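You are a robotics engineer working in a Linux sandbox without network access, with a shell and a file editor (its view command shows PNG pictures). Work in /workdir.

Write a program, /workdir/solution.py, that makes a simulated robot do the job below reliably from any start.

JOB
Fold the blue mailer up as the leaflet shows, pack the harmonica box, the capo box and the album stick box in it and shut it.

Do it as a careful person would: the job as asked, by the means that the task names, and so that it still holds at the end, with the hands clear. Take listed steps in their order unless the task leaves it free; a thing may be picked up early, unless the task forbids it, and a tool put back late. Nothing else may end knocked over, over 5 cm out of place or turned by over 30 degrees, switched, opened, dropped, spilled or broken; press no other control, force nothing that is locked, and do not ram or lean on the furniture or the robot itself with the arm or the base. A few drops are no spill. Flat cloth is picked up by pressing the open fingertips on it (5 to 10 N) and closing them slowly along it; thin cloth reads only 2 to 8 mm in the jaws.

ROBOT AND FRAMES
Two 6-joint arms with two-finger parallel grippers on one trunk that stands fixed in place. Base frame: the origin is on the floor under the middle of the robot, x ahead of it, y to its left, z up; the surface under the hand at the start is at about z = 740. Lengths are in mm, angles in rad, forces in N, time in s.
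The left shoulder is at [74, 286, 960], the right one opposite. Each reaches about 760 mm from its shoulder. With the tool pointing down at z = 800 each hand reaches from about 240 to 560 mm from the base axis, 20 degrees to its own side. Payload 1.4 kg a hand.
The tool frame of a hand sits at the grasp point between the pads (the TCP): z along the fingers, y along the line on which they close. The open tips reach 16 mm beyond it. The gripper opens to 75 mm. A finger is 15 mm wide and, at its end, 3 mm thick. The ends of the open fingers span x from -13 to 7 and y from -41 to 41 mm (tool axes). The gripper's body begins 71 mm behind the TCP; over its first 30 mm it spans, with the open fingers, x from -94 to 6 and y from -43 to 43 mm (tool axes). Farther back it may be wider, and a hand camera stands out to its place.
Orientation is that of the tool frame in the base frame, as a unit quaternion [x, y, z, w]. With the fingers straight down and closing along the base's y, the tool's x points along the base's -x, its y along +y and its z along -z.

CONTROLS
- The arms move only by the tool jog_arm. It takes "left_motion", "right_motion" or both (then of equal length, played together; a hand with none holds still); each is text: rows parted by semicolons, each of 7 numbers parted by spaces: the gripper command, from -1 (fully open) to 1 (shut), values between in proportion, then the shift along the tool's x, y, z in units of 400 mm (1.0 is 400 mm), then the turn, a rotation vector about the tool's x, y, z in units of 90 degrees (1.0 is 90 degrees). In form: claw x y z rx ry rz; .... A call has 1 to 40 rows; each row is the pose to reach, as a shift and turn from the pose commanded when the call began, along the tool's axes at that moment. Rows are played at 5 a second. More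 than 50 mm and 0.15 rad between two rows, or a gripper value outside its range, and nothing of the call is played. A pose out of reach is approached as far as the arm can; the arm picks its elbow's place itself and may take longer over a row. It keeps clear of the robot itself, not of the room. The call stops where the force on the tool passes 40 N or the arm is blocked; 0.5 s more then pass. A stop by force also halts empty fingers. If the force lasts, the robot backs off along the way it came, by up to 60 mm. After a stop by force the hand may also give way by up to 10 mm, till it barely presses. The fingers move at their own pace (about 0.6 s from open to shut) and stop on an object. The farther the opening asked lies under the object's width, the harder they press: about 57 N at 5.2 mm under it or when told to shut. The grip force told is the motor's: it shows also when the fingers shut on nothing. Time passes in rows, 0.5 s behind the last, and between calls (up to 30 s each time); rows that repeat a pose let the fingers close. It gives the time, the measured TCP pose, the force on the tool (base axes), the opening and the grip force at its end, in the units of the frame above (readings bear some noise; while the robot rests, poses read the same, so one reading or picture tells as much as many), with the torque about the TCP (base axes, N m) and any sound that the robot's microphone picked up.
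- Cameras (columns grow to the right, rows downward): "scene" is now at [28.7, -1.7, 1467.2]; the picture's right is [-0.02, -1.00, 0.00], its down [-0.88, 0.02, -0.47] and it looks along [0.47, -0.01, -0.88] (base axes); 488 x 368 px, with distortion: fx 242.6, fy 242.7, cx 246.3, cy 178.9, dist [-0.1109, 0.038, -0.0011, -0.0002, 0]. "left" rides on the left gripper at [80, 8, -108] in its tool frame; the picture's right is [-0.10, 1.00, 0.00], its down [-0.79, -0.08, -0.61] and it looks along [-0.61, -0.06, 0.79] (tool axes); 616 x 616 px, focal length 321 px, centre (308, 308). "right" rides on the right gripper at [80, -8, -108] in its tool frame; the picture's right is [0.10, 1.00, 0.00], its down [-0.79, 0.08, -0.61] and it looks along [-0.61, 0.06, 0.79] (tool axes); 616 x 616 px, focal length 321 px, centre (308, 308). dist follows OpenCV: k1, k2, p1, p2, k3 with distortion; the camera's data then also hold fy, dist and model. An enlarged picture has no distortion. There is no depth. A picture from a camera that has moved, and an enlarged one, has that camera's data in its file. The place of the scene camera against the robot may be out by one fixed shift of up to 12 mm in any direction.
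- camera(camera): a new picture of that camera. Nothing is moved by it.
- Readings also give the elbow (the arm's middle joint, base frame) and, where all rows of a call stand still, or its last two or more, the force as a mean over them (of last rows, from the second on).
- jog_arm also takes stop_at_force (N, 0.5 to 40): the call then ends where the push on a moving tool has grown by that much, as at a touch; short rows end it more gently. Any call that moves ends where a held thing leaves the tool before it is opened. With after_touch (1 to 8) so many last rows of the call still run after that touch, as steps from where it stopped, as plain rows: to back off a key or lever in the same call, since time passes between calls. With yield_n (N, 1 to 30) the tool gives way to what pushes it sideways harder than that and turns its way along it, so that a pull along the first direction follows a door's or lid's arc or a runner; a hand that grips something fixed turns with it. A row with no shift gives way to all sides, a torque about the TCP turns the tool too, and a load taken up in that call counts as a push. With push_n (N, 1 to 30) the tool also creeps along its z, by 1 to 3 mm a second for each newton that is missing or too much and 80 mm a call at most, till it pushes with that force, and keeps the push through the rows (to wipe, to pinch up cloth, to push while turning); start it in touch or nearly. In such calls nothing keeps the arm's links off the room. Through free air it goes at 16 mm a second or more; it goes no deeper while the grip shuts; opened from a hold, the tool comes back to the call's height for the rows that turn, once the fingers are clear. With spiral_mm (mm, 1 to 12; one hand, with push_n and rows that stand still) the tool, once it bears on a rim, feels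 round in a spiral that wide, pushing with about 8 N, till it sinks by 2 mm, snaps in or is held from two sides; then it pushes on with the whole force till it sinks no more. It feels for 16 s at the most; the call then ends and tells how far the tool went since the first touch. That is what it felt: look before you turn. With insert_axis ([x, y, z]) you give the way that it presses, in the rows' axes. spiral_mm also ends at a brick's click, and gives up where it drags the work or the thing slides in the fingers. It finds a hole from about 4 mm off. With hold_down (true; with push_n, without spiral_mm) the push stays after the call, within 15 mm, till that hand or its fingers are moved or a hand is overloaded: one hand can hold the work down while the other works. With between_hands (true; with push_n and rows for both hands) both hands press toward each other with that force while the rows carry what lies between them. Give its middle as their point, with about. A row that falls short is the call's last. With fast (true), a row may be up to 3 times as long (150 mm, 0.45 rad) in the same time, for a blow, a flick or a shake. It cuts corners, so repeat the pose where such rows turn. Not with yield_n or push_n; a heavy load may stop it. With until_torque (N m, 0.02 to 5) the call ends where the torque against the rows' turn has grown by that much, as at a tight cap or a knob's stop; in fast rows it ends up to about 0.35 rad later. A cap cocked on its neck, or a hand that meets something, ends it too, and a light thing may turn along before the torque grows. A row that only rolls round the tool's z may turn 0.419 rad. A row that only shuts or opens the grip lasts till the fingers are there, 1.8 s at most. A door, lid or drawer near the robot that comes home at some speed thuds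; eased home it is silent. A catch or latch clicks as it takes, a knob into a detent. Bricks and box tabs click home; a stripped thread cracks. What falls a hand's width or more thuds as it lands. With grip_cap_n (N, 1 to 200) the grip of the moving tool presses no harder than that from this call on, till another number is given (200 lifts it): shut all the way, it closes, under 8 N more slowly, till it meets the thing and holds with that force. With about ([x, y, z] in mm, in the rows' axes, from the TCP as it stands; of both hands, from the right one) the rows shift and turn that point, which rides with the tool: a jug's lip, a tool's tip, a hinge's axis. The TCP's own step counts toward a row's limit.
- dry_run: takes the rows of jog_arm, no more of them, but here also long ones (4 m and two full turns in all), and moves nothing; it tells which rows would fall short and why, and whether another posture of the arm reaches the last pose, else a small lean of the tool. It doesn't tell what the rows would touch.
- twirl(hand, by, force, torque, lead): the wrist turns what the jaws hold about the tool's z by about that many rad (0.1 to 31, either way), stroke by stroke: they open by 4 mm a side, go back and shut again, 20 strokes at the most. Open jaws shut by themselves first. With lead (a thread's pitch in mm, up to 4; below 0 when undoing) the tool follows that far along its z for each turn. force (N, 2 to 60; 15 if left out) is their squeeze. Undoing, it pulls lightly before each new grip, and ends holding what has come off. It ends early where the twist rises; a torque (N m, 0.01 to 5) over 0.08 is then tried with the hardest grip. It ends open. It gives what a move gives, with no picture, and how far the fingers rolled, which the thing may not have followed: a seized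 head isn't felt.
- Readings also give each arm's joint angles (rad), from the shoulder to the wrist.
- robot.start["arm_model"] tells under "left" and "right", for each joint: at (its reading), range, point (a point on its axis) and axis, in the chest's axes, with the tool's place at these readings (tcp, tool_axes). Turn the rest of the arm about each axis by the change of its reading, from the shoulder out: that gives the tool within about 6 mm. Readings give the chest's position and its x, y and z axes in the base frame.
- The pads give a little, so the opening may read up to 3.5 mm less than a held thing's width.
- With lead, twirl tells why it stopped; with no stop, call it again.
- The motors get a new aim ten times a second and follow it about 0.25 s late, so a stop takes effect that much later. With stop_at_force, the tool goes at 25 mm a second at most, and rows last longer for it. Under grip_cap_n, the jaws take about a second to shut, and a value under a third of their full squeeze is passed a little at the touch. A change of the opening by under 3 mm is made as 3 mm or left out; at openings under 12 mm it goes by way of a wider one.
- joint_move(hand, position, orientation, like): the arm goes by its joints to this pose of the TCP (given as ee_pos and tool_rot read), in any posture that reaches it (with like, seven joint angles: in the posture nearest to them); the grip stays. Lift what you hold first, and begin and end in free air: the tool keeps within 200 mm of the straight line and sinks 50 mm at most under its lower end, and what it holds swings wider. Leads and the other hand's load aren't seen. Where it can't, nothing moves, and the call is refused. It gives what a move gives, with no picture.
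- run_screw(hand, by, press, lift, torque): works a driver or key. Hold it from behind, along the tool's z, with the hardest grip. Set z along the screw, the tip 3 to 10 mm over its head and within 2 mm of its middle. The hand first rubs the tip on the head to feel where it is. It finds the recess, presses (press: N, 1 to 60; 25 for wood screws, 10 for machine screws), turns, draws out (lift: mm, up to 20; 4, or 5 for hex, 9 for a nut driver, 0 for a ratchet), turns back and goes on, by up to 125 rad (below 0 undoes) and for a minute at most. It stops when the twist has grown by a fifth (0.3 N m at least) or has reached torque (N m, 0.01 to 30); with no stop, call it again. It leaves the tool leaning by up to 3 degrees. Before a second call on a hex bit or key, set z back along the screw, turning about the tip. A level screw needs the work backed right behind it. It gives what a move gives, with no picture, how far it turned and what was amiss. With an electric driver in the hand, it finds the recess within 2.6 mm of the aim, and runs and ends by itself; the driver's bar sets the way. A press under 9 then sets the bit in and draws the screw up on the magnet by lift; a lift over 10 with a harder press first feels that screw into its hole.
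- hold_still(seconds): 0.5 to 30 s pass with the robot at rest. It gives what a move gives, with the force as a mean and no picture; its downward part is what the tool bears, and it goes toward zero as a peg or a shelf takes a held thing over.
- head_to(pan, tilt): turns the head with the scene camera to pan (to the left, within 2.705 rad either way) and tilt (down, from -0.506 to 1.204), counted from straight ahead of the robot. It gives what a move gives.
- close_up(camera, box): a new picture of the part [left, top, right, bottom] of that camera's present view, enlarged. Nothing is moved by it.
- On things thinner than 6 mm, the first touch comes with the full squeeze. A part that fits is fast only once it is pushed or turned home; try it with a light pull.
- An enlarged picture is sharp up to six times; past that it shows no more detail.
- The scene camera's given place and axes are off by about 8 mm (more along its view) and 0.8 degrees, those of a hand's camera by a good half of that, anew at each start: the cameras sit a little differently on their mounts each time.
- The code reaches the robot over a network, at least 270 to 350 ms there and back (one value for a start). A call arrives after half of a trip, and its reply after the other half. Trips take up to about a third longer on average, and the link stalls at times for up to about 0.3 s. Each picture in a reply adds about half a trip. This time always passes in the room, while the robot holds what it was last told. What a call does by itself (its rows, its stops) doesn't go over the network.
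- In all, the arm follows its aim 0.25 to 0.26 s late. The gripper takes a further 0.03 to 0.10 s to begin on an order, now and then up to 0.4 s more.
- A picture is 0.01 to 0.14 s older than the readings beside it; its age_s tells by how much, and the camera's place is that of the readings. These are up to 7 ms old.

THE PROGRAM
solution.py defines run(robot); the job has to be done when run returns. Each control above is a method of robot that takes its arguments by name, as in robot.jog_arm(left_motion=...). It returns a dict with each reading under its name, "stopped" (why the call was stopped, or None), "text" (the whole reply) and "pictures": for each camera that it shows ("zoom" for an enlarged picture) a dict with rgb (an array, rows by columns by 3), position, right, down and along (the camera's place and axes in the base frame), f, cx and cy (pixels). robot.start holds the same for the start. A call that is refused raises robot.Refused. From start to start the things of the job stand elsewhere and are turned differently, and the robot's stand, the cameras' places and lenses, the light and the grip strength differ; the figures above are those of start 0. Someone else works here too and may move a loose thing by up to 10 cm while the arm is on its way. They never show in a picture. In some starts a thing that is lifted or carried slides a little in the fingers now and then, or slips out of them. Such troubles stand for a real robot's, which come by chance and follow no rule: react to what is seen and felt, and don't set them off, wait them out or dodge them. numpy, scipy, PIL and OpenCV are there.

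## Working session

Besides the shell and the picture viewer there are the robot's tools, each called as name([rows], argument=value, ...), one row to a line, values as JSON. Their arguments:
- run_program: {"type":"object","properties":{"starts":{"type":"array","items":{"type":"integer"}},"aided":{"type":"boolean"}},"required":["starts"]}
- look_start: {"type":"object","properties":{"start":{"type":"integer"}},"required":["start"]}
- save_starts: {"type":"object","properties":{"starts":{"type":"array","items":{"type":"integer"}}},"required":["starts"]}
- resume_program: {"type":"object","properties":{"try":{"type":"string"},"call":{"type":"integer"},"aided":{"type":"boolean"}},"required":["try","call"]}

Start 0 reads:
clock: 0.0
left_ee_pos: [267.0, 57.6, 952.0]
left_tool_rot: [0.006, 1.0, 0.0, 0.004]
left_ft_force: [-0.4, 0.4, 0.5]
left_moment: [-0.01, 0.0, -0.01]
left_opening: 75.1
left_finger_force: 0.1
left_joint angles: [0.771, 0.293, 0.0, 1.599, 1.244, 1.578, 0.761]
left_elbow: [129.2, 233.0, 1213.0]
right_ee_pos: [370.5, -193.1, 950.7]
right_tool_rot: [-0.002, 1.0, 0.004, -0.002]
right_ft_force: [-1.6, -0.2, 1.0]
right_moment: [-0.01, 0.02, 0.0]
right_opening: 75.1
right_finger_force: 0.1
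right_joint angles: [0.29, 0.384, 0.0, 1.482, 1.278, 1.56, 0.286]
right_elbow: [174.0, -266.0, 1204.9]
chest position: [0.0, 0.0, 959.9]
chest axes: [[1.0, -0.0004, 0.0], [0.0004, 1.0, 0.0], [0.0, 0.0, 1.0]]
head pan, tilt: [-0.023, 1.086]
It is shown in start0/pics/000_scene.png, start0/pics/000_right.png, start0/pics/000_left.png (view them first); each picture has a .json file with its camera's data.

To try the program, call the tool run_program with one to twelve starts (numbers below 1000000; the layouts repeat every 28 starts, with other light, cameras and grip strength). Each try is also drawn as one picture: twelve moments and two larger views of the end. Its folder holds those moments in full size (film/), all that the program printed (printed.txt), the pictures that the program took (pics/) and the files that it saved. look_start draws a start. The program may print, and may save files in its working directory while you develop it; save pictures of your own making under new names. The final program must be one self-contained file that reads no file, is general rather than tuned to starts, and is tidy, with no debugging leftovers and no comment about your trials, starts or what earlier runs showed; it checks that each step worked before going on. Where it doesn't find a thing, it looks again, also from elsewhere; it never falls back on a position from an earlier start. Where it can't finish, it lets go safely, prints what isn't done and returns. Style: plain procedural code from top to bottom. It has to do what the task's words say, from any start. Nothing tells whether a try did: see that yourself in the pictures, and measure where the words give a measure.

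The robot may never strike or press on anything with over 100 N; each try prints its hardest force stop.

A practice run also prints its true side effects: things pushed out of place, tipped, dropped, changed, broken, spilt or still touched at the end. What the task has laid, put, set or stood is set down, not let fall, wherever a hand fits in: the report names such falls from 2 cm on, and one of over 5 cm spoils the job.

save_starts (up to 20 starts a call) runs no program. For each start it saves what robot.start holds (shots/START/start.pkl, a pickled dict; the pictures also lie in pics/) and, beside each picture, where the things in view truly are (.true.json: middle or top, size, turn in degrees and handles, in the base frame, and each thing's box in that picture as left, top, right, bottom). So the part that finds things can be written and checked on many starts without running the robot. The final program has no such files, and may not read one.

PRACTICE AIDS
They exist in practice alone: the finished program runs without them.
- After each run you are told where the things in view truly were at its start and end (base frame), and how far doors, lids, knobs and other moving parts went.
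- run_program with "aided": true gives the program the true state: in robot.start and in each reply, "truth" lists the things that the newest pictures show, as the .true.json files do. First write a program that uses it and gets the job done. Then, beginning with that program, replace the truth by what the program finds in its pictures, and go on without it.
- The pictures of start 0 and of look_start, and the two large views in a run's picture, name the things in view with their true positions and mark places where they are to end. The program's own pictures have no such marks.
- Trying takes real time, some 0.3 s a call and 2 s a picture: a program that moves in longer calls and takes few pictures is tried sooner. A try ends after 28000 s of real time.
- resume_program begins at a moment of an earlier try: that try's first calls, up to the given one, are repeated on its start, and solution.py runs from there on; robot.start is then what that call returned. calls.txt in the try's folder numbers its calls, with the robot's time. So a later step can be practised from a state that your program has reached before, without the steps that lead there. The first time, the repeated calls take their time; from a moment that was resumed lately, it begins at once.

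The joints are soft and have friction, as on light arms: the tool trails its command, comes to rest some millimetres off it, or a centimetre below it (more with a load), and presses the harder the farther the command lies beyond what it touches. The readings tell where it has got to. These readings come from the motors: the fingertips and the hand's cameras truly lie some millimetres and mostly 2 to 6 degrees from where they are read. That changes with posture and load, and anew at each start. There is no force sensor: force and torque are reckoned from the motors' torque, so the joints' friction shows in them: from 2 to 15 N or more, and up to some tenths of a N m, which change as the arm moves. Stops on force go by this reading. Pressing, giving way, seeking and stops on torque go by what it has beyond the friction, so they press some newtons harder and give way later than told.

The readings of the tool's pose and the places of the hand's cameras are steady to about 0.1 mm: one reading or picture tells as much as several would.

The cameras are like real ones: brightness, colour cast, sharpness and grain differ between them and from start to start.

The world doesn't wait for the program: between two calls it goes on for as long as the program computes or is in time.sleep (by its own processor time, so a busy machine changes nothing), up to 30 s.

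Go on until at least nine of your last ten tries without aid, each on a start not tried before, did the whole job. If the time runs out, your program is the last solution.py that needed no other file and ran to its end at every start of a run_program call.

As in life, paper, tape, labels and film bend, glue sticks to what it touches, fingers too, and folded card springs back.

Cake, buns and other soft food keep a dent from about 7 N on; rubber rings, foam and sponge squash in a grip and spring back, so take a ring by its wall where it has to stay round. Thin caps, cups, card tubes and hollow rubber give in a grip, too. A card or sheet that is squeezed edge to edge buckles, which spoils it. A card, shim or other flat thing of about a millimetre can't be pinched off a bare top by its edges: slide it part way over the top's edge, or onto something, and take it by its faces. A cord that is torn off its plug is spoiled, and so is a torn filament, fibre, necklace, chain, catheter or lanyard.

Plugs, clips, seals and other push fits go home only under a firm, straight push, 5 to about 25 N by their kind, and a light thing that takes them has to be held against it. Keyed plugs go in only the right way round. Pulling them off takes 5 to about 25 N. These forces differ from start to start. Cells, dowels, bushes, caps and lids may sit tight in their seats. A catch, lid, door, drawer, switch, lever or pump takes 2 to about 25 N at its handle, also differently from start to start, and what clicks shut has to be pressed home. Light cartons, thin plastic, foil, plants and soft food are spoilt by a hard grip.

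```bash
cd /workdir; ls -laR . | head -50; cat start0/pics/*.json; nproc; free -g; python3 --version
```

```text
.:
total 16
drwxr-xr-x  4 agent agent 4096 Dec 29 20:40 .
drwxr-xr-x 22 root  root  4096 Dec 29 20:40 ..
drwxr-xr-x  2 agent agent 4096 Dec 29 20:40 pics
drwxr-xr-x  3 agent agent 4096 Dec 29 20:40 start0

./pics:
total 8
drwxr-xr-x 2 agent agent 4096 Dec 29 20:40 .
drwxr-xr-x 4 agent agent 4096 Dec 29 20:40 ..

./start0:
total 12
drwxr-xr-x 3 agent agent 4096 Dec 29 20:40 .
drwxr-xr-x 4 agent agent 4096 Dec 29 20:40 ..
drwxr-xr-x 2 agent agent 4096 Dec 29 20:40 pics

./start0/pics:
total 1244
drwxr-xr-x 2 agent agent   4096 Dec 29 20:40 .
drwxr-xr-x 3 agent agent   4096 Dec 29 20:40 ..
-rw-r--r-- 1 agent agent    194 Jan  1  1970 000_left.json
-rw-r--r-- 1 agent agent 503107 Jan  1  1970 000_left.png
-rw-r--r-- 1 agent agent    193 Jan  1  1970 000_right.json
-rw-r--r-- 1 agent agent 471371 Jan  1  1970 000_right.png
-rw-r--r-- 1 agent agent    272 Jan  1  1970 000_scene.json
-rw-r--r-- 1 agent agent 270705 Jan  1  1970 000_scene.png
{"position": [185.8, 66.4, 1058.9], "right": [0.1094, 0.994, 0.0009], "down": [0.7805, -0.0864, 0.6192], "along": [0.6156, -0.067, -0.7852], "f": 320.7, "cx": 308.0, "cy": 308.0, "age_s": 0.127}{"position": [291.8, -201.9, 1059.7], "right": [-0.1, 0.9949, 0.0089], "down": [0.7898, 0.074, 0.6089], "along": [0.6052, 0.0679, -0.7932], "f": 320.7, "cx": 308.0, "cy": 308.0, "age_s": 0.105}{"position": [28.7, -1.7, 1467.2], "right": [-0.0231, -0.9997, 0.0], "down": [-0.884, 0.0204, -0.4671], "along": [0.467, -0.0108, -0.8842], "f": 242.6, "cx": 246.3, "cy": 178.9, "fy": 242.7, "dist": [-0.1109, 0.038, -0.0011, -0.0002, 0], "model": "radial", "age_s": 0.102}2
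               total        used        free      shared  buff/cache   available
Mem:               3           0           3           0           0           3
Swap:              0           0           0
Python 3.13.15
```

View /workdir/start0/pics/000_scene.png

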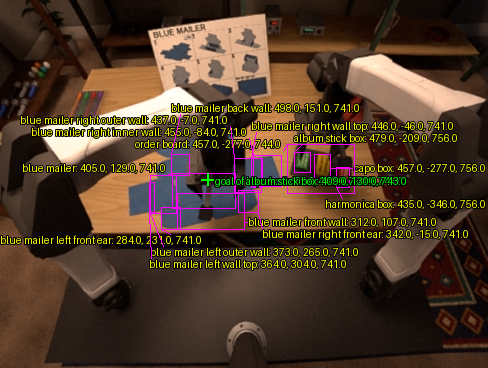

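View /workdir/start0/pics/000_right.png

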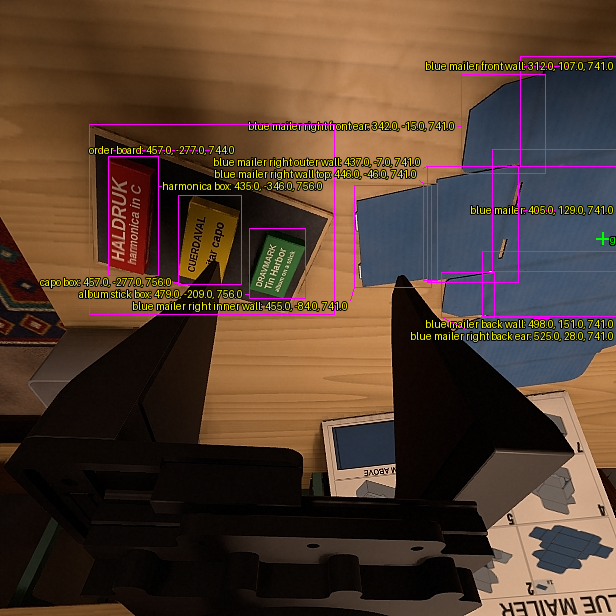

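View /workdir/start0/pics/000_left.png

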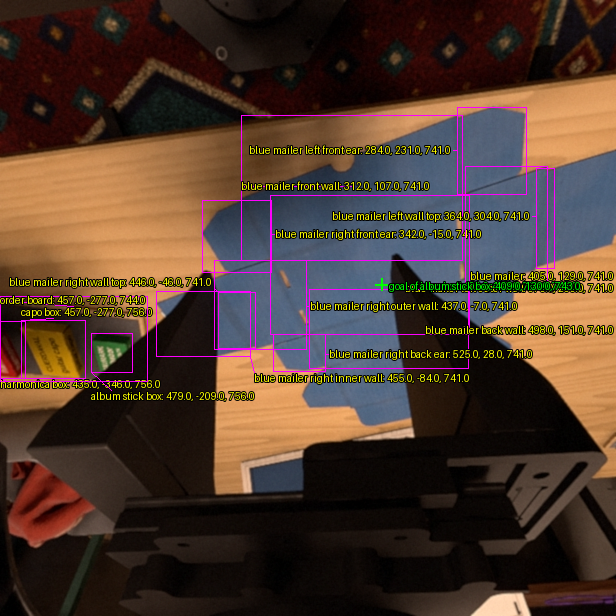

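save_starts(starts=[0,1,2,3,4,5,6,7,8,9,10,11,12,13,14,15,16,17,18,19])

```text
shots/0: start.pkl, pics/000_scene.true.json, pics/000_right.true.json, pics/000_left.true.json
shots/1: start.pkl, pics/000_scene.true.json, pics/000_right.true.json, pics/000_left.true.json
shots/2: start.pkl, pics/000_scene.true.json, pics/000_right.true.json, pics/000_left.true.json
shots/3: start.pkl, pics/000_scene.true.json, pics/000_right.true.json, pics/000_left.true.json
shots/4: start.pkl, pics/000_scene.true.json, pics/000_right.true.json, pics/000_left.true.json
shots/5: start.pkl, pics/000_scene.true.json, pics/000_right.true.json, pics/000_left.true.json
shots/6: start.pkl, pics/000_scene.true.json, pics/000_right.true.json, pics/000_left.true.json
shots/7: start.pkl, pics/000_scene.true.json, pics/000_right.true.json, pics/000_left.true.json
shots/8: start.pkl, pics/000_scene.true.json, pics/000_right.true.json, pics/000_left.true.json
shots/9: start.pkl, pics/000_scene.true.json, pics/000_right.true.json, pics/000_left.true.json
shots/10: start.pkl, pics/000_scene.true.json, pics/000_right.true.json, pics/000_left.true.json
shots/11: start.pkl, pics/000_scene.true.json, pics/000_right.true.json, pics/000_left.true.json
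shots/12: start.pkl, pics/000_scene.true.json, pics/000_right.true.json, pics/000_left.true.json
shots/13: start.pkl, pics/000_scene.true.json, pics/000_right.true.json, pics/000_left.true.json
shots/14: start.pkl, pics/000_scene.true.json, pics/000_right.true.json, pics/000_left.true.json
shots/15: start.pkl, pics/000_scene.true.json, pics/000_right.true.json, pics/000_left.true.json
shots/16: start.pkl, pics/000_scene.true.json, pics/000_right.true.json, pics/000_left.true.json
shots/17: start.pkl, pics/000_scene.true.json, pics/000_right.true.json, pics/000_left.true.json
shots/18: start.pkl, pics/000_scene.true.json, pics/000_right.true.json, pics/000_left.true.json
shots/19: start.pkl, pics/000_scene.true.json, pics/000_right.true.json, pics/000_left.true.json
```

save_starts(starts=[20,21,22,23,24,25,26,27])

```text
shots/20: start.pkl, pics/000_scene.true.json, pics/000_right.true.json, pics/000_left.true.json
shots/21: start.pkl, pics/000_scene.true.json, pics/000_right.true.json, pics/000_left.true.json
shots/22: start.pkl, pics/000_scene.true.json, pics/000_right.true.json, pics/000_left.true.json
shots/23: start.pkl, pics/000_scene.true.json, pics/000_right.true.json, pics/000_left.true.json
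shots/24: start.pkl, pics/000_scene.true.json, pics/000_right.true.json, pics/000_left.true.json
shots/25: start.pkl, pics/000_scene.true.json, pics/000_right.true.json, pics/000_left.true.json
shots/26: start.pkl, pics/000_scene.true.json, pics/000_right.true.json, pics/000_left.true.json
shots/27: start.pkl, pics/000_scene.true.json, pics/000_right.true.json, pics/000_left.true.json
```

```bash
cd /workdir; ls shots/0 shots/0/pics; cat shots/0/pics/000_scene.true.json; echo; python3 -c "
import pickle
d=pickle.load(open('shots/0/start.pkl','rb'))
for k,v in d.items():
    if k=='pictures':
        for c,p in v.items(): print(c,{a:(b.shape if a=='rgb' else b) for a,b in p.items()})
    else: print(k,':',v)
"; pip list 2>/dev/null
```

```text
shots/0:
pics
start.pkl

shots/0/pics:
000_left.json
000_left.png
000_left.true.json
000_right.json
000_right.png
000_right.true.json
000_scene.json
000_scene.png
000_scene.true.json
{"time_s": 0.0, "things": [{"name": "blue mailer", "centre": [405.0, 129.0, 741.0], "size": [206.0, 118.0, 3.0], "yaw": -77.0, "tilt": 0, "foot_top_z": [740.0, 743.0], "box": [172, 173, 235, 208]}, {"name": "harmonica box", "centre": [435.0, -346.0, 756.0], "size": [108.0, 34.0, 17.0], "yaw": 162.0, "tilt": 0, "foot_top_z": [748.0, 765.0], "box": [336, 167, 349, 187]}, {"name": "blue mailer inside", "top": [409.0, 130.0, 743.0], "size": [162.0, 91.0], "yaw": -77.0}, {"name": "capo box", "centre": [457.0, -277.0, 756.0], "size": [85.0, 45.0, 16.0], "yaw": 162.0, "tilt": 0, "foot_top_z": [748.0, 764.0], "box": [314, 154, 330, 179]}, {"name": "album stick box", "centre": [479.0, -209.0, 756.0], "size": [70.0, 40.0, 16.0], "yaw": 162.0, "tilt": 0, "foot_top_z": [748.0, 764.0], "box": [294, 152, 310, 172]}, {"name": "blue mailer front wall", "centre": [312.0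, 107.0, 741.0], "moves": "turns", "axis": [-0.23, 0.97, 0.0], "pivot": [347.0, 116.0, 741.0], "now": 0.0, "shut_open": [90.0, 0.0], "box": [177, 193, 244, 229]}, {"name": "blue mailer right front ear", "centre": [342.0, -15.0, 741.0], "handles": [[351.0, -35.0, 741.0]], "moves": "turns", "axis": [-0.97, -0.23, 0.0], "pivot": [334.0, 10.0, 741.0], "now": -0.0, "shut_open": [90.0, 0.0], "box": [238, 190, 258, 212]}, {"name": "order board", "centre": [457.0, -277.0, 744.0], "size": [140.0, 220.0, 8.0], "yaw": 162.0, "tilt": 0, "foot_top_z": [740.0, 748.0], "box": [287, 144, 354, 193]}, {"name": "blue mailer right inner wall", "centre": [455.0, -84.0, 741.0], "handles": [[461.0, -112.0, 741.0]], "moves": "turns", "axis": [-0.97, -0.23, 0.0], "pivot": [447.0, -49.0, 741.0], "now": 0.0, "shut_open": [90.0, 0.0], "box": [253, 155, 281, 186]}, {"name": "blue mailer right wall top", "centre": [446.0, -46.0, 741.0], "moves": "turns", "axis": [-0.97, -0.23, 0.0], "pivot": [445.0, -43.0, 741.0], "now": 0.0, "shut_open": [90.0, 0.0], "box": [251, 158, 262, 187]}, {"name": "blue mailer left front ear", "centre": [284.0, 231.0, 741.0], "handles": [[283.0, 252.0, 741.0]], "moves": "turns", "axis": [0.97, 0.23, 0.0], "pivot": [288.0, 204.0, 741.0], "now": -0.0, "shut_open": [90.0, 0.0], "box": [161, 207, 180, 229]}, {"name": "blue mailer right outer wall", "centre": [437.0, -7.0, 741.0], "moves": "turns", "axis": [-0.97, -0.23, 0.0], "pivot": [428.0, 29.0, 741.0], "now": -0.0, "shut_open": [90.0, 0.0], "box": [234, 158, 261, 192]}, {"name": "blue mailer left outer wall", "centre": [373.0, 265.0, 741.0], "moves": "turns", "axis": [0.97, 0.23, 0.0], "pivot": [381.0, 230.0, 741.0], "now": -0.0, "shut_open": [90.0, 0.0], "box": [150, 175, 176, 213]}, {"name": "blue mailer back wall", "centre":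 [498.0, 151.0, 741.0], "moves": "turns", "axis": [0.23, -0.97, 0.0], "pivot": [462.0, 143.0, 741.0], "now": -0.0, "shut_open": [90.0, 0.0], "box": [171, 154, 189, 175]}, {"name": "blue mailer right back ear", "centre": [525.0, 28.0, 741.0], "handles": [[526.0, 7.0, 741.0]], "moves": "turns", "axis": [-0.97, -0.23, 0.0], "pivot": [521.0, 54.0, 741.0], "now": 0.0, "shut_open": [90.0, 0.0]}, {"name": "blue mailer left wall top", "centre": [364.0, 304.0, 741.0], "moves": "turns", "axis": [0.97, 0.23, 0.0], "pivot": [365.0, 301.0, 741.0], "now": 0.0, "shut_open": [90.0, 0.0], "box": [149, 182, 154, 212]}]}
stopped : None
text : clock: 0.0
left_ee_pos: [267.0, 57.6, 952.0]
left_tool_rot: [0.006, 1.0, 0.0, 0.004]
left_ft_force: [-0.4, 0.4, 0.5]
left_moment: [-0.01, 0.0, -0.01]
left_opening: 75.1
left_finger_force: 0.1
left_joint angles: [0.771, 0.293, 0.0, 1.599, 1.244, 1.578, 0.761]
left_elbow: [129.2, 233.0, 1213.0]
right_ee_pos: [370.5, -193.1, 950.7]
right_tool_rot: [-0.002, 1.0, 0.004, -0.002]
right_ft_force: [-1.6, -0.2, 1.0]
right_moment: [-0.01, 0.02, 0.0]
right_opening: 75.1
right_finger_force: 0.1
right_joint angles: [0.29, 0.384, 0.0, 1.482, 1.278, 1.56, 0.286]
right_elbow: [174.0, -266.0, 1204.9]
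chest position: [0.0, 0.0, 959.9]
chest axes: [[1.0, -0.0004, 0.0], [0.0004, 1.0, 0.0], [0.0, 0.0, 1.0]]
head pan, tilt: [-0.023, 1.086]
clock : 0.0
left_ee_pos : [267.0, 57.6, 952.0]
left_tool_rot : [0.006, 1.0, 0.0, 0.004]
left_ft_force : [-0.4, 0.4, 0.5]
left_moment : [-0.01, 0.0, -0.01]
left_opening : 75.1
left_finger_force : 0.1
left_joint angles : [0.771, 0.293, 0.0, 1.599, 1.244, 1.578, 0.761]
left_elbow : [129.2, 233.0, 1213.0]
right_ee_pos : [370.5, -193.1, 950.7]
right_tool_rot : [-0.002, 1.0, 0.004, -0.002]
right_ft_force : [-1.6, -0.2, 1.0]
right_moment : [-0.01, 0.02, 0.0]
right_opening : 75.1
right_finger_force : 0.1
right_joint angles : [0.29, 0.384, 0.0, 1.482, 1.278, 1.56, 0.286]
right_elbow : [174.0, -266.0, 1204.9]
chest position : [0.0, 0.0, 959.9]
chest axes : [[1.0, -0.0004, 0.0], [0.0004, 1.0, 0.0], [0.0, 0.0, 1.0]]
head pan, tilt : [-0.023, 1.086]
scene {'position': array([  28.7,   -1.7, 1467.2]), 'right': array([-0.0231, -0.9997,  0.    ]), 'down': array([-0.884 ,  0.0204, -0.4671]), 'along': array([ 0.467 , -0.0108, -0.8842]), 'f': 242.6, 'cx': 246.3, 'cy': 178.9, 'fy': 242.7, 'dist': array([-0.1109,  0.038 , -0.0011, -0.0002,  0.    ]), 'model': 'radial', 'age_s': 0.102, 'rgb': (368, 488, 3)}
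right {'position': array([ 291.8, -201.9, 1059.7]), 'right': array([-0.1   ,  0.9949,  0.0089]), 'down': array([0.7898, 0.074 , 0.6089]), 'along': array([ 0.6052,  0.0679, -0.7932]), 'f': 320.7, 'cx': 308.0, 'cy': 308.0, 'age_s': 0.105, 'rgb': (616, 616, 3)}
left {'position': array([ 185.8,   66.4, 1058.9]), 'right': array([1.094e-01, 9.940e-01, 9.000e-04]), 'down': array([ 0.7805, -0.0864,  0.6192]), 'along': array([ 0.6156, -0.067 , -0.7852]), 'f': 320.7, 'cx': 308.0, 'cy': 308.0, 'age_s': 0.127, 'rgb': (616, 616, 3)}
arm_model : {'left': {'at': [0.77213, 0.29234, 0.00017, 1.59837, 1.24407, 1.5776, 0.76079], 'range': [[-2.58309, 3.01942], [-1.53589, 2.05949], [0.0, 0.0], [0.03491, 3.05433], [-1.53589, 1.53589], [0.03491, 3.10669], [-2.05949, 2.05949]], 'point': [[60.0, 300.0, -40.9], [74.3, 286.0, 0.0], [74.3, 286.0, 0.0], [128.8, 232.9, 252.8], [309.0, 57.5, 232.7], [337.6, 29.6, 159.0], [309.7, 57.2, 123.4]], 'axis': [[0.0, 0.0, -1.0], [0.6977, 0.7164, 0.0], [0.0, 0.0, 0.0], [0.6977, 0.7164, 0.0], [0.6977, 0.7164, 0.0], [0.7164, -0.6976, 0.0067], [-0.0096, -0.0002, 1.0]], 'slides': [False, False, False, False, False, False, False], 'tcp': [266.9, 57.7, -8.0], 'tool_axes': [[-0.9999, 0.0113, -0.0096], [0.0113, 0.9999, 0.0003], [0.0096, 0.0002, -1.0]]}, 'right': {'at': [0.28885, 0.38415, 0.0, 1.48213, 1.27671, 1.5612, 0.28571], 'range': [[-2.58309, 3.01942], [-1.53589, 2.05949], [0.0, 0.0], [0.03491, 3.05433], [-1.53589, 1.53589], [0.03491, 3.10669], [-2.05949, 2.05949]], 'point': [[60.0, -300.0, -40.9], [79.2, -294.3, 0.0], [79.2, -294.3, 0.0], [174.0, -266.1, 244.8], [415.4, -194.3, 230.8], [453.2, -183.1, 156.7], [415.2, -194.1, 121.5]], 'axis': [[0.0, 0.0, 1.0], [-0.2849, 0.9586, 0.0], [0.0, 0.0, 0.0], [-0.2849, 0.9586, 0.0], [-0.2849, 0.9586, 0.0], [-0.9586, -0.2849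, 0.0016], [-0.0043, 0.0088, -1.0]], 'slides': [False, False, False, False, False, False, False], 'tcp': [370.6, -193.1, -9.3], 'tool_axes': [[-1.0, -0.0033, 0.0042], [-0.0032, 1.0, 0.0088], [-0.0043, 0.0088, -1.0]]}}
```

```bash
cd /workdir; python3 -c "
import json,glob
for s in range(28):
    T={}
    for c in ['scene','left','right']:
        for t in json.load(open(f'shots/{s}/pics/000_{c}.true.json'))['things']:
            T[t['name']]=t
    print(s, end=' ')
    for n,t in T.items():
        if 'size' in t and n!='blue mailer inside':
            print('|',n,t.get('centre'),t['size'],t['yaw'],end=' ')
    print()
"; python3 -c "import cv2, scipy, numpy, PIL; print(cv2.__version__, scipy.__version__, numpy.__version__, PIL.__version__)"; python3 -c "import matplotlib" ; python3 -c "import mujoco"; which gcc g++
```

```text
0 | blue mailer [405.0, 129.0, 741.0] [206.0, 118.0, 3.0] -77.0 | harmonica box [435.0, -346.0, 756.0] [108.0, 34.0, 17.0] 162.0 | capo box [457.0, -277.0, 756.0] [85.0, 45.0, 16.0] 162.0 | album stick box [479.0, -209.0, 756.0] [70.0, 40.0, 16.0] 162.0 | order board [457.0, -277.0, 744.0] [140.0, 220.0, 8.0] 162.0 
1 | blue mailer [390.0, 196.0, 741.0] [206.0, 118.0, 3.0] -122.0 | harmonica box [478.0, -192.0, 756.0] [108.0, 34.0, 17.0] -101.0 | capo box [408.0, -178.0, 756.0] [85.0, 45.0, 16.0] -101.0 | album stick box [337.0, -164.0, 756.0] [70.0, 40.0, 16.0] -101.0 | order board [408.0, -178.0, 744.0] [140.0, 220.0, 8.0] -101.0 
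2 | blue mailer [400.0, 104.0, 741.0] [206.0, 118.0, 3.0] -115.0 | harmonica box [371.0, -268.0, 756.0] [108.0, 34.0, 17.0] 99.0 | capo box [442.0, -257.0, 756.0] [85.0, 45.0, 16.0] 99.0 | album stick box [513.0, -246.0, 756.0] [70.0, 40.0, 16.0] 99.0 | order board [442.0, -257.0, 744.0] [140.0, 220.0, 8.0] 99.0 
3 | blue mailer [303.0, 217.0, 741.0] [206.0, 118.0, 3.0] -84.0 | harmonica box [395.0, -142.0, 756.0] [108.0, 34.0, 17.0] -33.0 | capo box [356.0, -202.0, 756.0] [85.0, 45.0, 16.0] -33.0 | album stick box [317.0, -262.0, 756.0] [70.0, 40.0, 16.0] -33.0 | order board [356.0, -202.0, 744.0] [140.0, 220.0, 8.0] -33.0 
4 | blue mailer [305.0, 52.0, 741.0] [206.0, 118.0, 3.0] -114.0 | harmonica box [281.0, -259.0, 756.0] [108.0, 34.0, 17.0] 47.0 | capo box [334.0, -309.0, 756.0] [85.0, 45.0, 16.0] 47.0 | album stick box [387.0, -358.0, 756.0] [70.0, 40.0, 16.0] 47.0 | order board [334.0, -309.0, 744.0] [140.0, 220.0, 8.0] 47.0 
5 | blue mailer [313.0, 104.0, 741.0] [206.0, 118.0, 3.0] -122.0 | harmonica box [246.0, -402.0, 756.0] [108.0, 34.0, 17.0] 124.0 | capo box [306.0, -362.0, 756.0] [85.0, 45.0, 16.0] 124.0 | album stick box [366.0, -322.0, 756.0] [70.0, 40.0, 16.0] 124.0 | order board [306.0, -362.0, 744.0] [140.0, 220.0, 8.0] 124.0 
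6 | blue mailer [363.0, 214.0, 741.0] [206.0, 118.0, 3.0] -98.0 | harmonica box [430.0, -303.0, 756.0] [108.0, 34.0, 17.0] -135.0 | capo box [379.0, -252.0, 756.0] [85.0, 45.0, 16.0] -135.0 | album stick box [328.0, -201.0, 756.0] [70.0, 40.0, 16.0] -135.0 | order board [379.0, -252.0, 744.0] [140.0, 220.0, 8.0] -135.0 
7 | blue mailer [446.0, 190.0, 741.0] [206.0, 118.0, 3.0] -74.0 | harmonica box [520.0, -323.0, 756.0] [108.0, 34.0, 17.0] -154.0 | capo box [489.0, -258.0, 756.0] [85.0, 45.0, 16.0] -154.0 | album stick box [458.0, -193.0, 756.0] [70.0, 40.0, 16.0] -154.0 | order board [489.0, -258.0, 744.0] [140.0, 220.0, 8.0] -154.0 
8 | blue mailer [409.0, 126.0, 741.0] [206.0, 118.0, 3.0] -106.0 | harmonica box [342.0, -329.0, 756.0] [108.0, 34.0, 17.0] 116.0 | capo box [407.0, -298.0, 756.0] [85.0, 45.0, 16.0] 116.0 | album stick box [472.0, -267.0, 756.0] [70.0, 40.0, 16.0] 116.0 | order board [407.0, -298.0, 744.0] [140.0, 220.0, 8.0] 116.0 
9 | blue mailer [357.0, 87.0, 741.0] [206.0, 118.0, 3.0] -105.0 | harmonica box [329.0, -275.0, 756.0] [108.0, 34.0, 17.0] 52.0 | capo box [385.0, -319.0, 756.0] [85.0, 45.0, 16.0] 52.0 | album stick box [442.0, -364.0, 756.0] [70.0, 40.0, 16.0] 52.0 | order board [385.0, -319.0, 744.0] [140.0, 220.0, 8.0] 52.0 
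10 | blue mailer [314.0, 137.0, 741.0] [206.0, 118.0, 3.0] -107.0 | harmonica box [407.0, -192.0, 756.0] [108.0, 34.0, 17.0] -64.0 | capo box [343.0, -224.0, 756.0] [85.0, 45.0, 16.0] -64.0 | album stick box [278.0, -256.0, 756.0] [70.0, 40.0, 16.0] -64.0 
11 | blue mailer [360.0, 163.0, 741.0] [206.0, 118.0, 3.0] -58.0 | harmonica box [441.0, -131.0, 756.0] [108.0, 34.0, 17.0] -17.0 | capo box [420.0, -200.0, 756.0] [85.0, 45.0, 16.0] -17.0 | album stick box [399.0, -269.0, 756.0] [70.0, 40.0, 16.0] -17.0 | order board [420.0, -200.0, 744.0] [140.0, 220.0, 8.0] -17.0 
12 | blue mailer [332.0, 58.0, 741.0] [206.0, 118.0, 3.0] -111.0 | harmonica box [237.0, -261.0, 756.0] [108.0, 34.0, 17.0] 61.0 | capo box [300.0, -296.0, 756.0] [85.0, 45.0, 16.0] 61.0 | album stick box [363.0, -331.0, 756.0] [70.0, 40.0, 16.0] 61.0 | order board [300.0, -296.0, 744.0] [140.0, 220.0, 8.0] 61.0 
13 | blue mailer [314.0, 256.0, 741.0] [206.0, 118.0, 3.0] -85.0 | harmonica box [358.0, -136.0, 756.0] [108.0, 34.0, 17.0] -68.0 | capo box [292.0, -163.0, 756.0] [85.0, 45.0, 16.0] -68.0 | album stick box [225.0, -190.0, 756.0] [70.0, 40.0, 16.0] -68.0 | order board [292.0, -163.0, 744.0] [140.0, 220.0, 8.0] -68.0 
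14 | blue mailer [299.0, 196.0, 741.0] [206.0, 118.0, 3.0] -73.0 | harmonica box [314.0, -205.0, 756.0] [108.0, 34.0, 17.0] -18.0 | capo box [291.0, -274.0, 756.0] [85.0, 45.0, 16.0] -18.0 | album stick box [269.0, -342.0, 756.0] [70.0, 40.0, 16.0] -18.0 | order board [291.0, -274.0, 744.0] [140.0, 220.0, 8.0] -18.0 
15 | blue mailer [299.0, 204.0, 741.0] [206.0, 118.0, 3.0] -80.0 | harmonica box [284.0, -252.0, 756.0] [108.0, 34.0, 17.0] 90.0 | capo box [356.0, -251.0, 756.0] [85.0, 45.0, 16.0] 90.0 | album stick box [428.0, -251.0, 756.0] [70.0, 40.0, 16.0] 90.0 | order board [356.0, -251.0, 744.0] [140.0, 220.0, 8.0] 90.0 
16 | blue mailer [350.0, 228.0, 741.0] [206.0, 118.0, 3.0] -74.0 | harmonica box [359.0, -256.0, 756.0] [108.0, 34.0, 17.0] -161.0 | capo box [336.0, -188.0, 756.0] [85.0, 45.0, 16.0] -161.0 | album stick box [313.0, -120.0, 756.0] [70.0, 40.0, 16.0] -161.0 | order board [336.0, -188.0, 744.0] [140.0, 220.0, 8.0] -161.0 
17 | blue mailer [415.0, 83.0, 741.0] [206.0, 118.0, 3.0] -72.0 | harmonica box [358.0, -437.0, 756.0] [108.0, 34.0, 17.0] 162.0 | capo box [381.0, -369.0, 756.0] [85.0, 45.0, 16.0] 162.0 | album stick box [404.0, -301.0, 756.0] [70.0, 40.0, 16.0] 162.0 | order board [381.0, -369.0, 744.0] [140.0, 220.0, 8.0] 162.0 
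18 | blue mailer [405.0, 141.0, 741.0] [206.0, 118.0, 3.0] -97.0 | harmonica box [396.0, -276.0, 756.0] [108.0, 34.0, 17.0] 136.0 | capo box [446.0, -224.0, 756.0] [85.0, 45.0, 16.0] 136.0 | album stick box [495.0, -172.0, 756.0] [70.0, 40.0, 16.0] 136.0 | order board [446.0, -224.0, 744.0] [140.0, 220.0, 8.0] 136.0 
19 | blue mailer [298.0, 203.0, 741.0] [206.0, 118.0, 3.0] -125.0 | harmonica box [332.0, -293.0, 756.0] [108.0, 34.0, 17.0] -180.0 | capo box [332.0, -221.0, 756.0] [85.0, 45.0, 16.0] -180.0 | album stick box [331.0, -149.0, 756.0] [70.0, 40.0, 16.0] -180.0 | order board [332.0, -221.0, 744.0] [140.0, 220.0, 8.0] -180.0 
20 | blue mailer [351.0, 141.0, 741.0] [206.0, 118.0, 3.0] -114.0 | harmonica box [405.0, -187.0, 756.0] [108.0, 34.0, 17.0] -40.0 | capo box [358.0, -242.0, 756.0] [85.0, 45.0, 16.0] -40.0 | album stick box [312.0, -298.0, 756.0] [70.0, 40.0, 16.0] -40.0 | order board [358.0, -242.0, 744.0] [140.0, 220.0, 8.0] -40.0 
21 | blue mailer [354.0, 102.0, 741.0] [206.0, 118.0, 3.0] -101.0 | harmonica box [300.0, -235.0, 756.0] [108.0, 34.0, 17.0] 81.0 | capo box [371.0, -247.0, 756.0] [85.0, 45.0, 16.0] 81.0 | album stick box [442.0, -258.0, 756.0] [70.0, 40.0, 16.0] 81.0 | order board [371.0, -247.0, 744.0] [140.0, 220.0, 8.0] 81.0 
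22 | blue mailer [342.0, 94.0, 741.0] [206.0, 118.0, 3.0] -79.0 | harmonica box [488.0, -262.0, 756.0] [108.0, 34.0, 17.0] -92.0 | capo box [416.0, -260.0, 756.0] [85.0, 45.0, 16.0] -92.0 | album stick box [344.0, -257.0, 756.0] [70.0, 40.0, 16.0] -92.0 | order board [416.0, -260.0, 744.0] [140.0, 220.0, 8.0] -92.0 
23 | blue mailer [458.0, 145.0, 741.0] [206.0, 118.0, 3.0] -61.0 | harmonica box [341.0, -339.0, 756.0] [108.0, 34.0, 17.0] 160.0 | capo box [366.0, -271.0, 756.0] [85.0, 45.0, 16.0] 160.0 | album stick box [390.0, -203.0, 756.0] [70.0, 40.0, 16.0] 160.0 | order board [366.0, -271.0, 744.0] [140.0, 220.0, 8.0] 160.0 
24 | blue mailer [300.0, 176.0, 741.0] [206.0, 118.0, 3.0] -65.0 | harmonica box [400.0, -234.0, 756.0] [108.0, 34.0, 17.0] -123.0 | capo box [339.0, -194.0, 756.0] [85.0, 45.0, 16.0] -123.0 | album stick box [279.0, -155.0, 756.0] [70.0, 40.0, 16.0] -123.0 | order board [339.0, -194.0, 744.0] [140.0, 220.0, 8.0] -123.0 
25 | blue mailer [311.0, 284.0, 741.0] [206.0, 118.0, 3.0] -73.0 | harmonica box [272.0, -109.0, 756.0] [108.0, 34.0, 17.0] 64.0 | capo box [336.0, -141.0, 756.0] [85.0, 45.0, 16.0] 64.0 | album stick box [401.0, -172.0, 756.0] [70.0, 40.0, 16.0] 64.0 | order board [336.0, -141.0, 744.0] [140.0, 220.0, 8.0] 64.0 
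26 | blue mailer [412.0, 243.0, 741.0] [206.0, 118.0, 3.0] -86.0 | harmonica box [352.0, -112.0, 756.0] [108.0, 34.0, 17.0] 94.0 | capo box [424.0, -107.0, 756.0] [85.0, 45.0, 16.0] 94.0 | album stick box [496.0, -103.0, 756.0] [70.0, 40.0, 16.0] 94.0 
27 | blue mailer [349.0, 261.0, 741.0] [206.0, 118.0, 3.0] -95.0 | harmonica box [356.0, -142.0, 756.0] [108.0, 34.0, 17.0] 21.0 | capo box [382.0, -210.0, 756.0] [85.0, 45.0, 16.0] 21.0 | album stick box [407.0, -277.0, 756.0] [70.0, 40.0, 16.0] 21.0 | order board [382.0, -210.0, 744.0] [140.0, 220.0, 8.0] 21.0 
4.12.0 1.16.1 2.3.5 12.3.0Traceback (most recent call last):
  File "<string>", line 1, in <module>
    import matplotlib
ModuleNotFoundError: No module named 'matplotlib'
which: no gcc in (/usr/local/sbin:/usr/local/bin:/usr/sbin:/usr/bin:/sbin:/bin)
which: no g++ in (/usr/local/sbin:/usr/local/bin:/usr/sbin:/usr/bin:/sbin:/bin)
```

```bash
cd /workdir; mkdir -p tmp; python3 -c "
import pickle,numpy as np
from PIL import Image
ims=[pickle.load(open(f'shots/{s}/start.pkl','rb'))['pictures']['scene']['rgb'] for s in range(28)]
for k in range(0,28,12):
    L=ims[k:k+12]
    while len(L)<12: L.append(np.zeros_like(L[0]))
    M=np.vstack([np.hstack(L[i*4:i*4+4]) for i in range(3)])
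    Image.fromarray(M).save(f'tmp/m{k}.png')
"
```

```text
(no output)
```

View /workdir/tmp/m0.png

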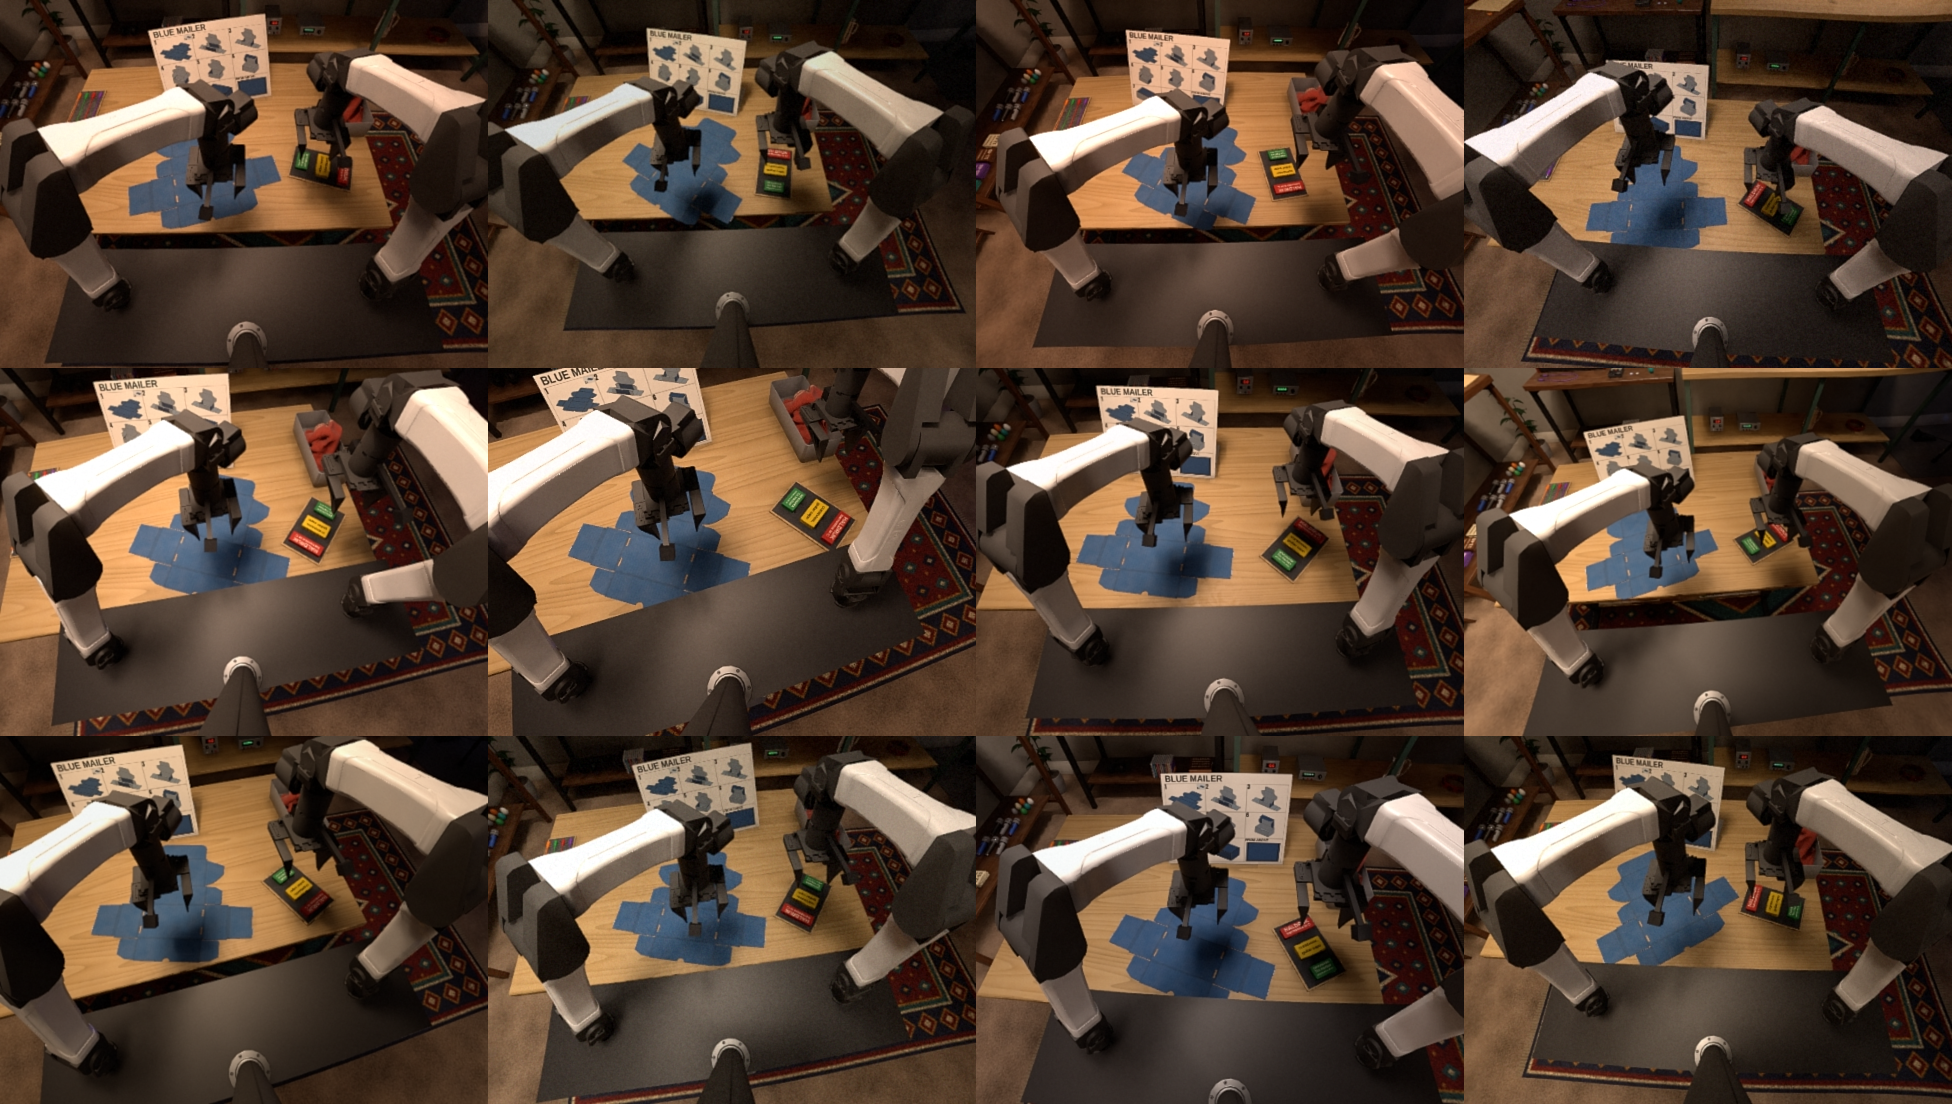

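View /workdir/tmp/m12.png

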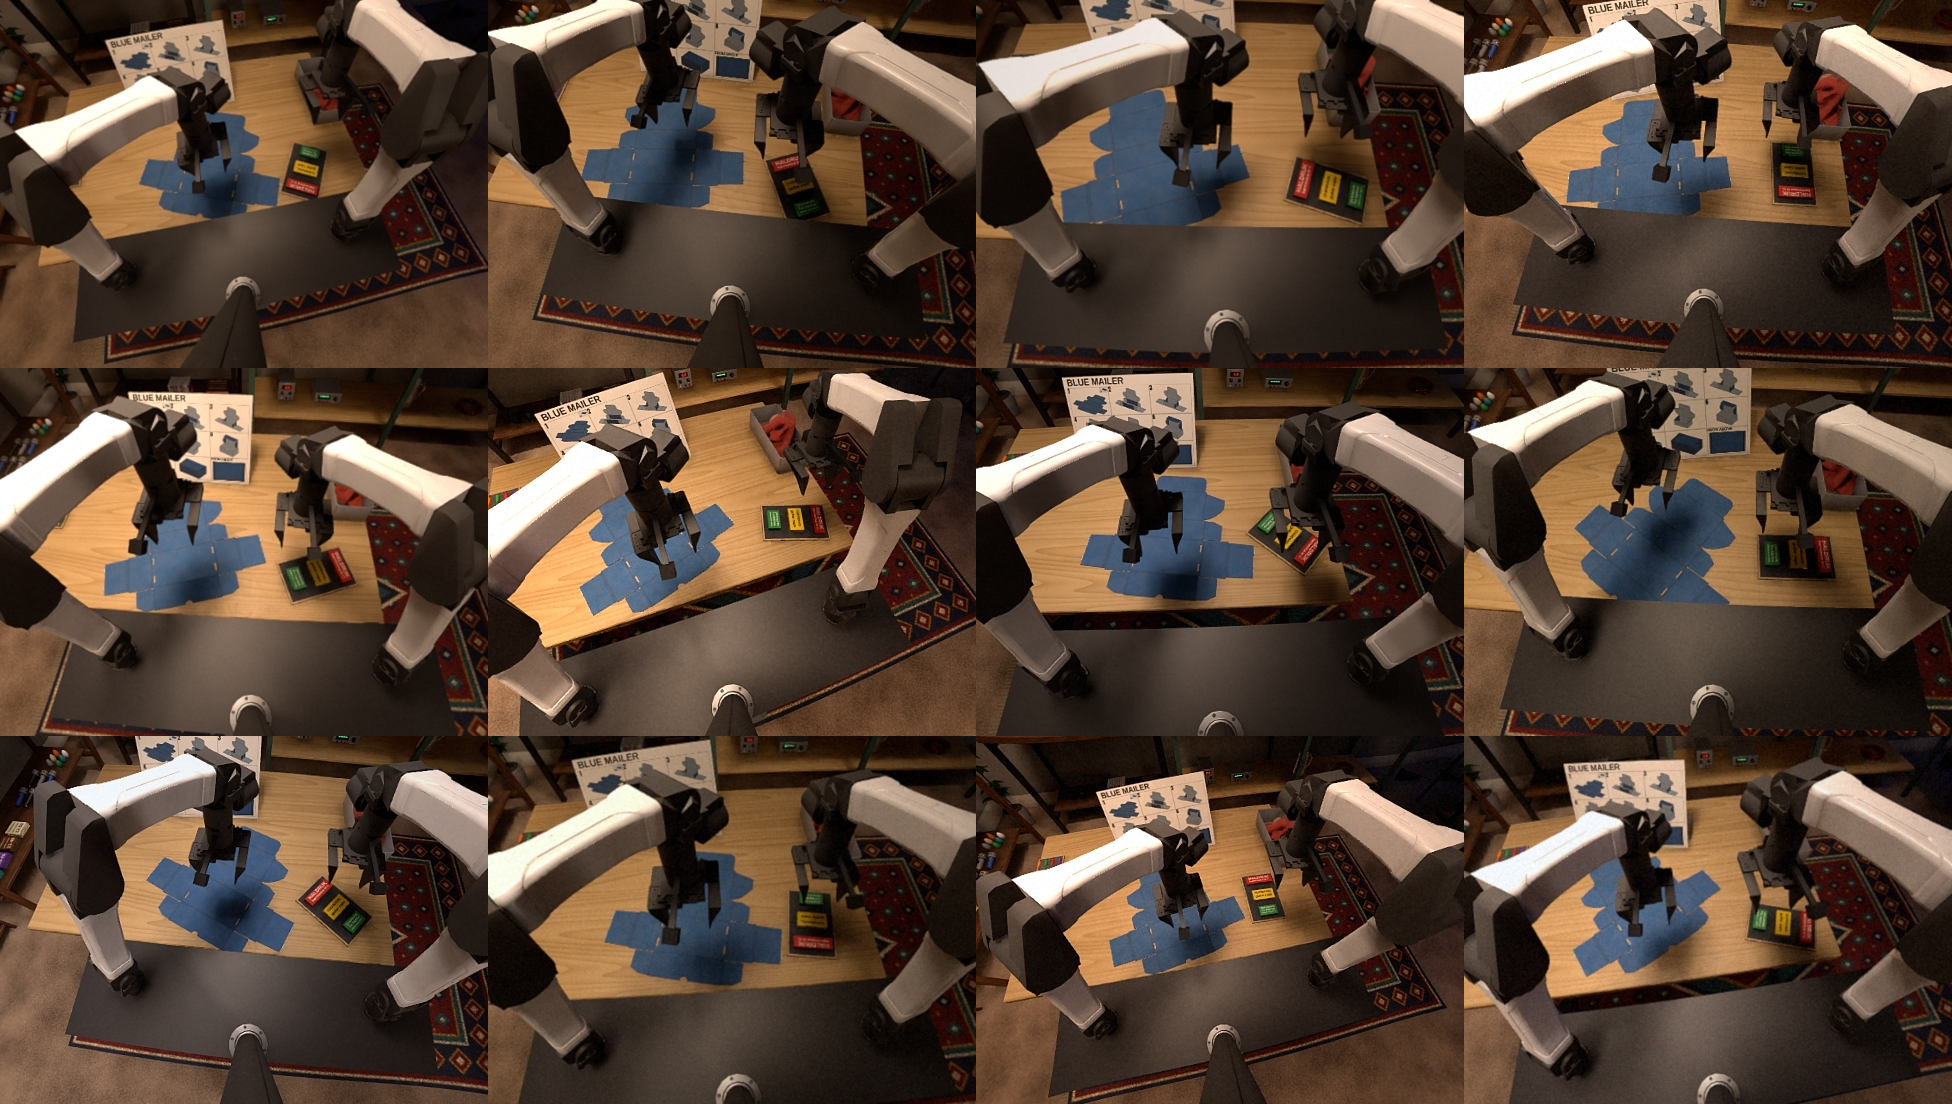

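```bash
python3 -c "import mujoco; print(mujoco.__version__)"
```

```text
3.10.0
```

```bash
cd /workdir; cat > solution.py <<'EOF'
import numpy as np, pickle, json
from scipy.spatial.transform import Rotation as Rot
from PIL import Image

def run(robot):
    print([m for m in dir(robot) if not m.startswith('_')])
    s = robot.start
    print(s.get('truth'))
    r = robot.joint_move(hand='left', position=[250, 480, 1000], orientation=[0,1,0,0])
    print(r['text']); print(r.keys())
    r = robot.joint_move(hand='right', position=[250, -480, 1000], orientation=[0,1,0,0])
    print(r['text'])
    r = robot.camera(camera='scene')
    print(r['text'])
    print(json.dumps(r.get('truth')))
    for box in ([145,10,275,110],[148,15,210,70],[185,15,245,70],[215,10,275,70],[150,50,210,110],[185,50,245,110],[215,50,275,110],[120,100,300,240],[120,150,200,230],[200,140,290,230],[160,100,260,180],[280,135,360,200]):
        r = robot.close_up(camera='scene', box=box)
        p = r['pictures']['zoom']
        print({a:(b.shape if a=='rgb' else b) for a,b in p.items()})
    print(r['text'])
    r = robot.jog_arm(left_motion='1 0 0 0 0 0 0;1 0 0 0 0 0 0')
    print(r['text'], r['pictures'].keys())
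EOF
```

```text
(no output)
```

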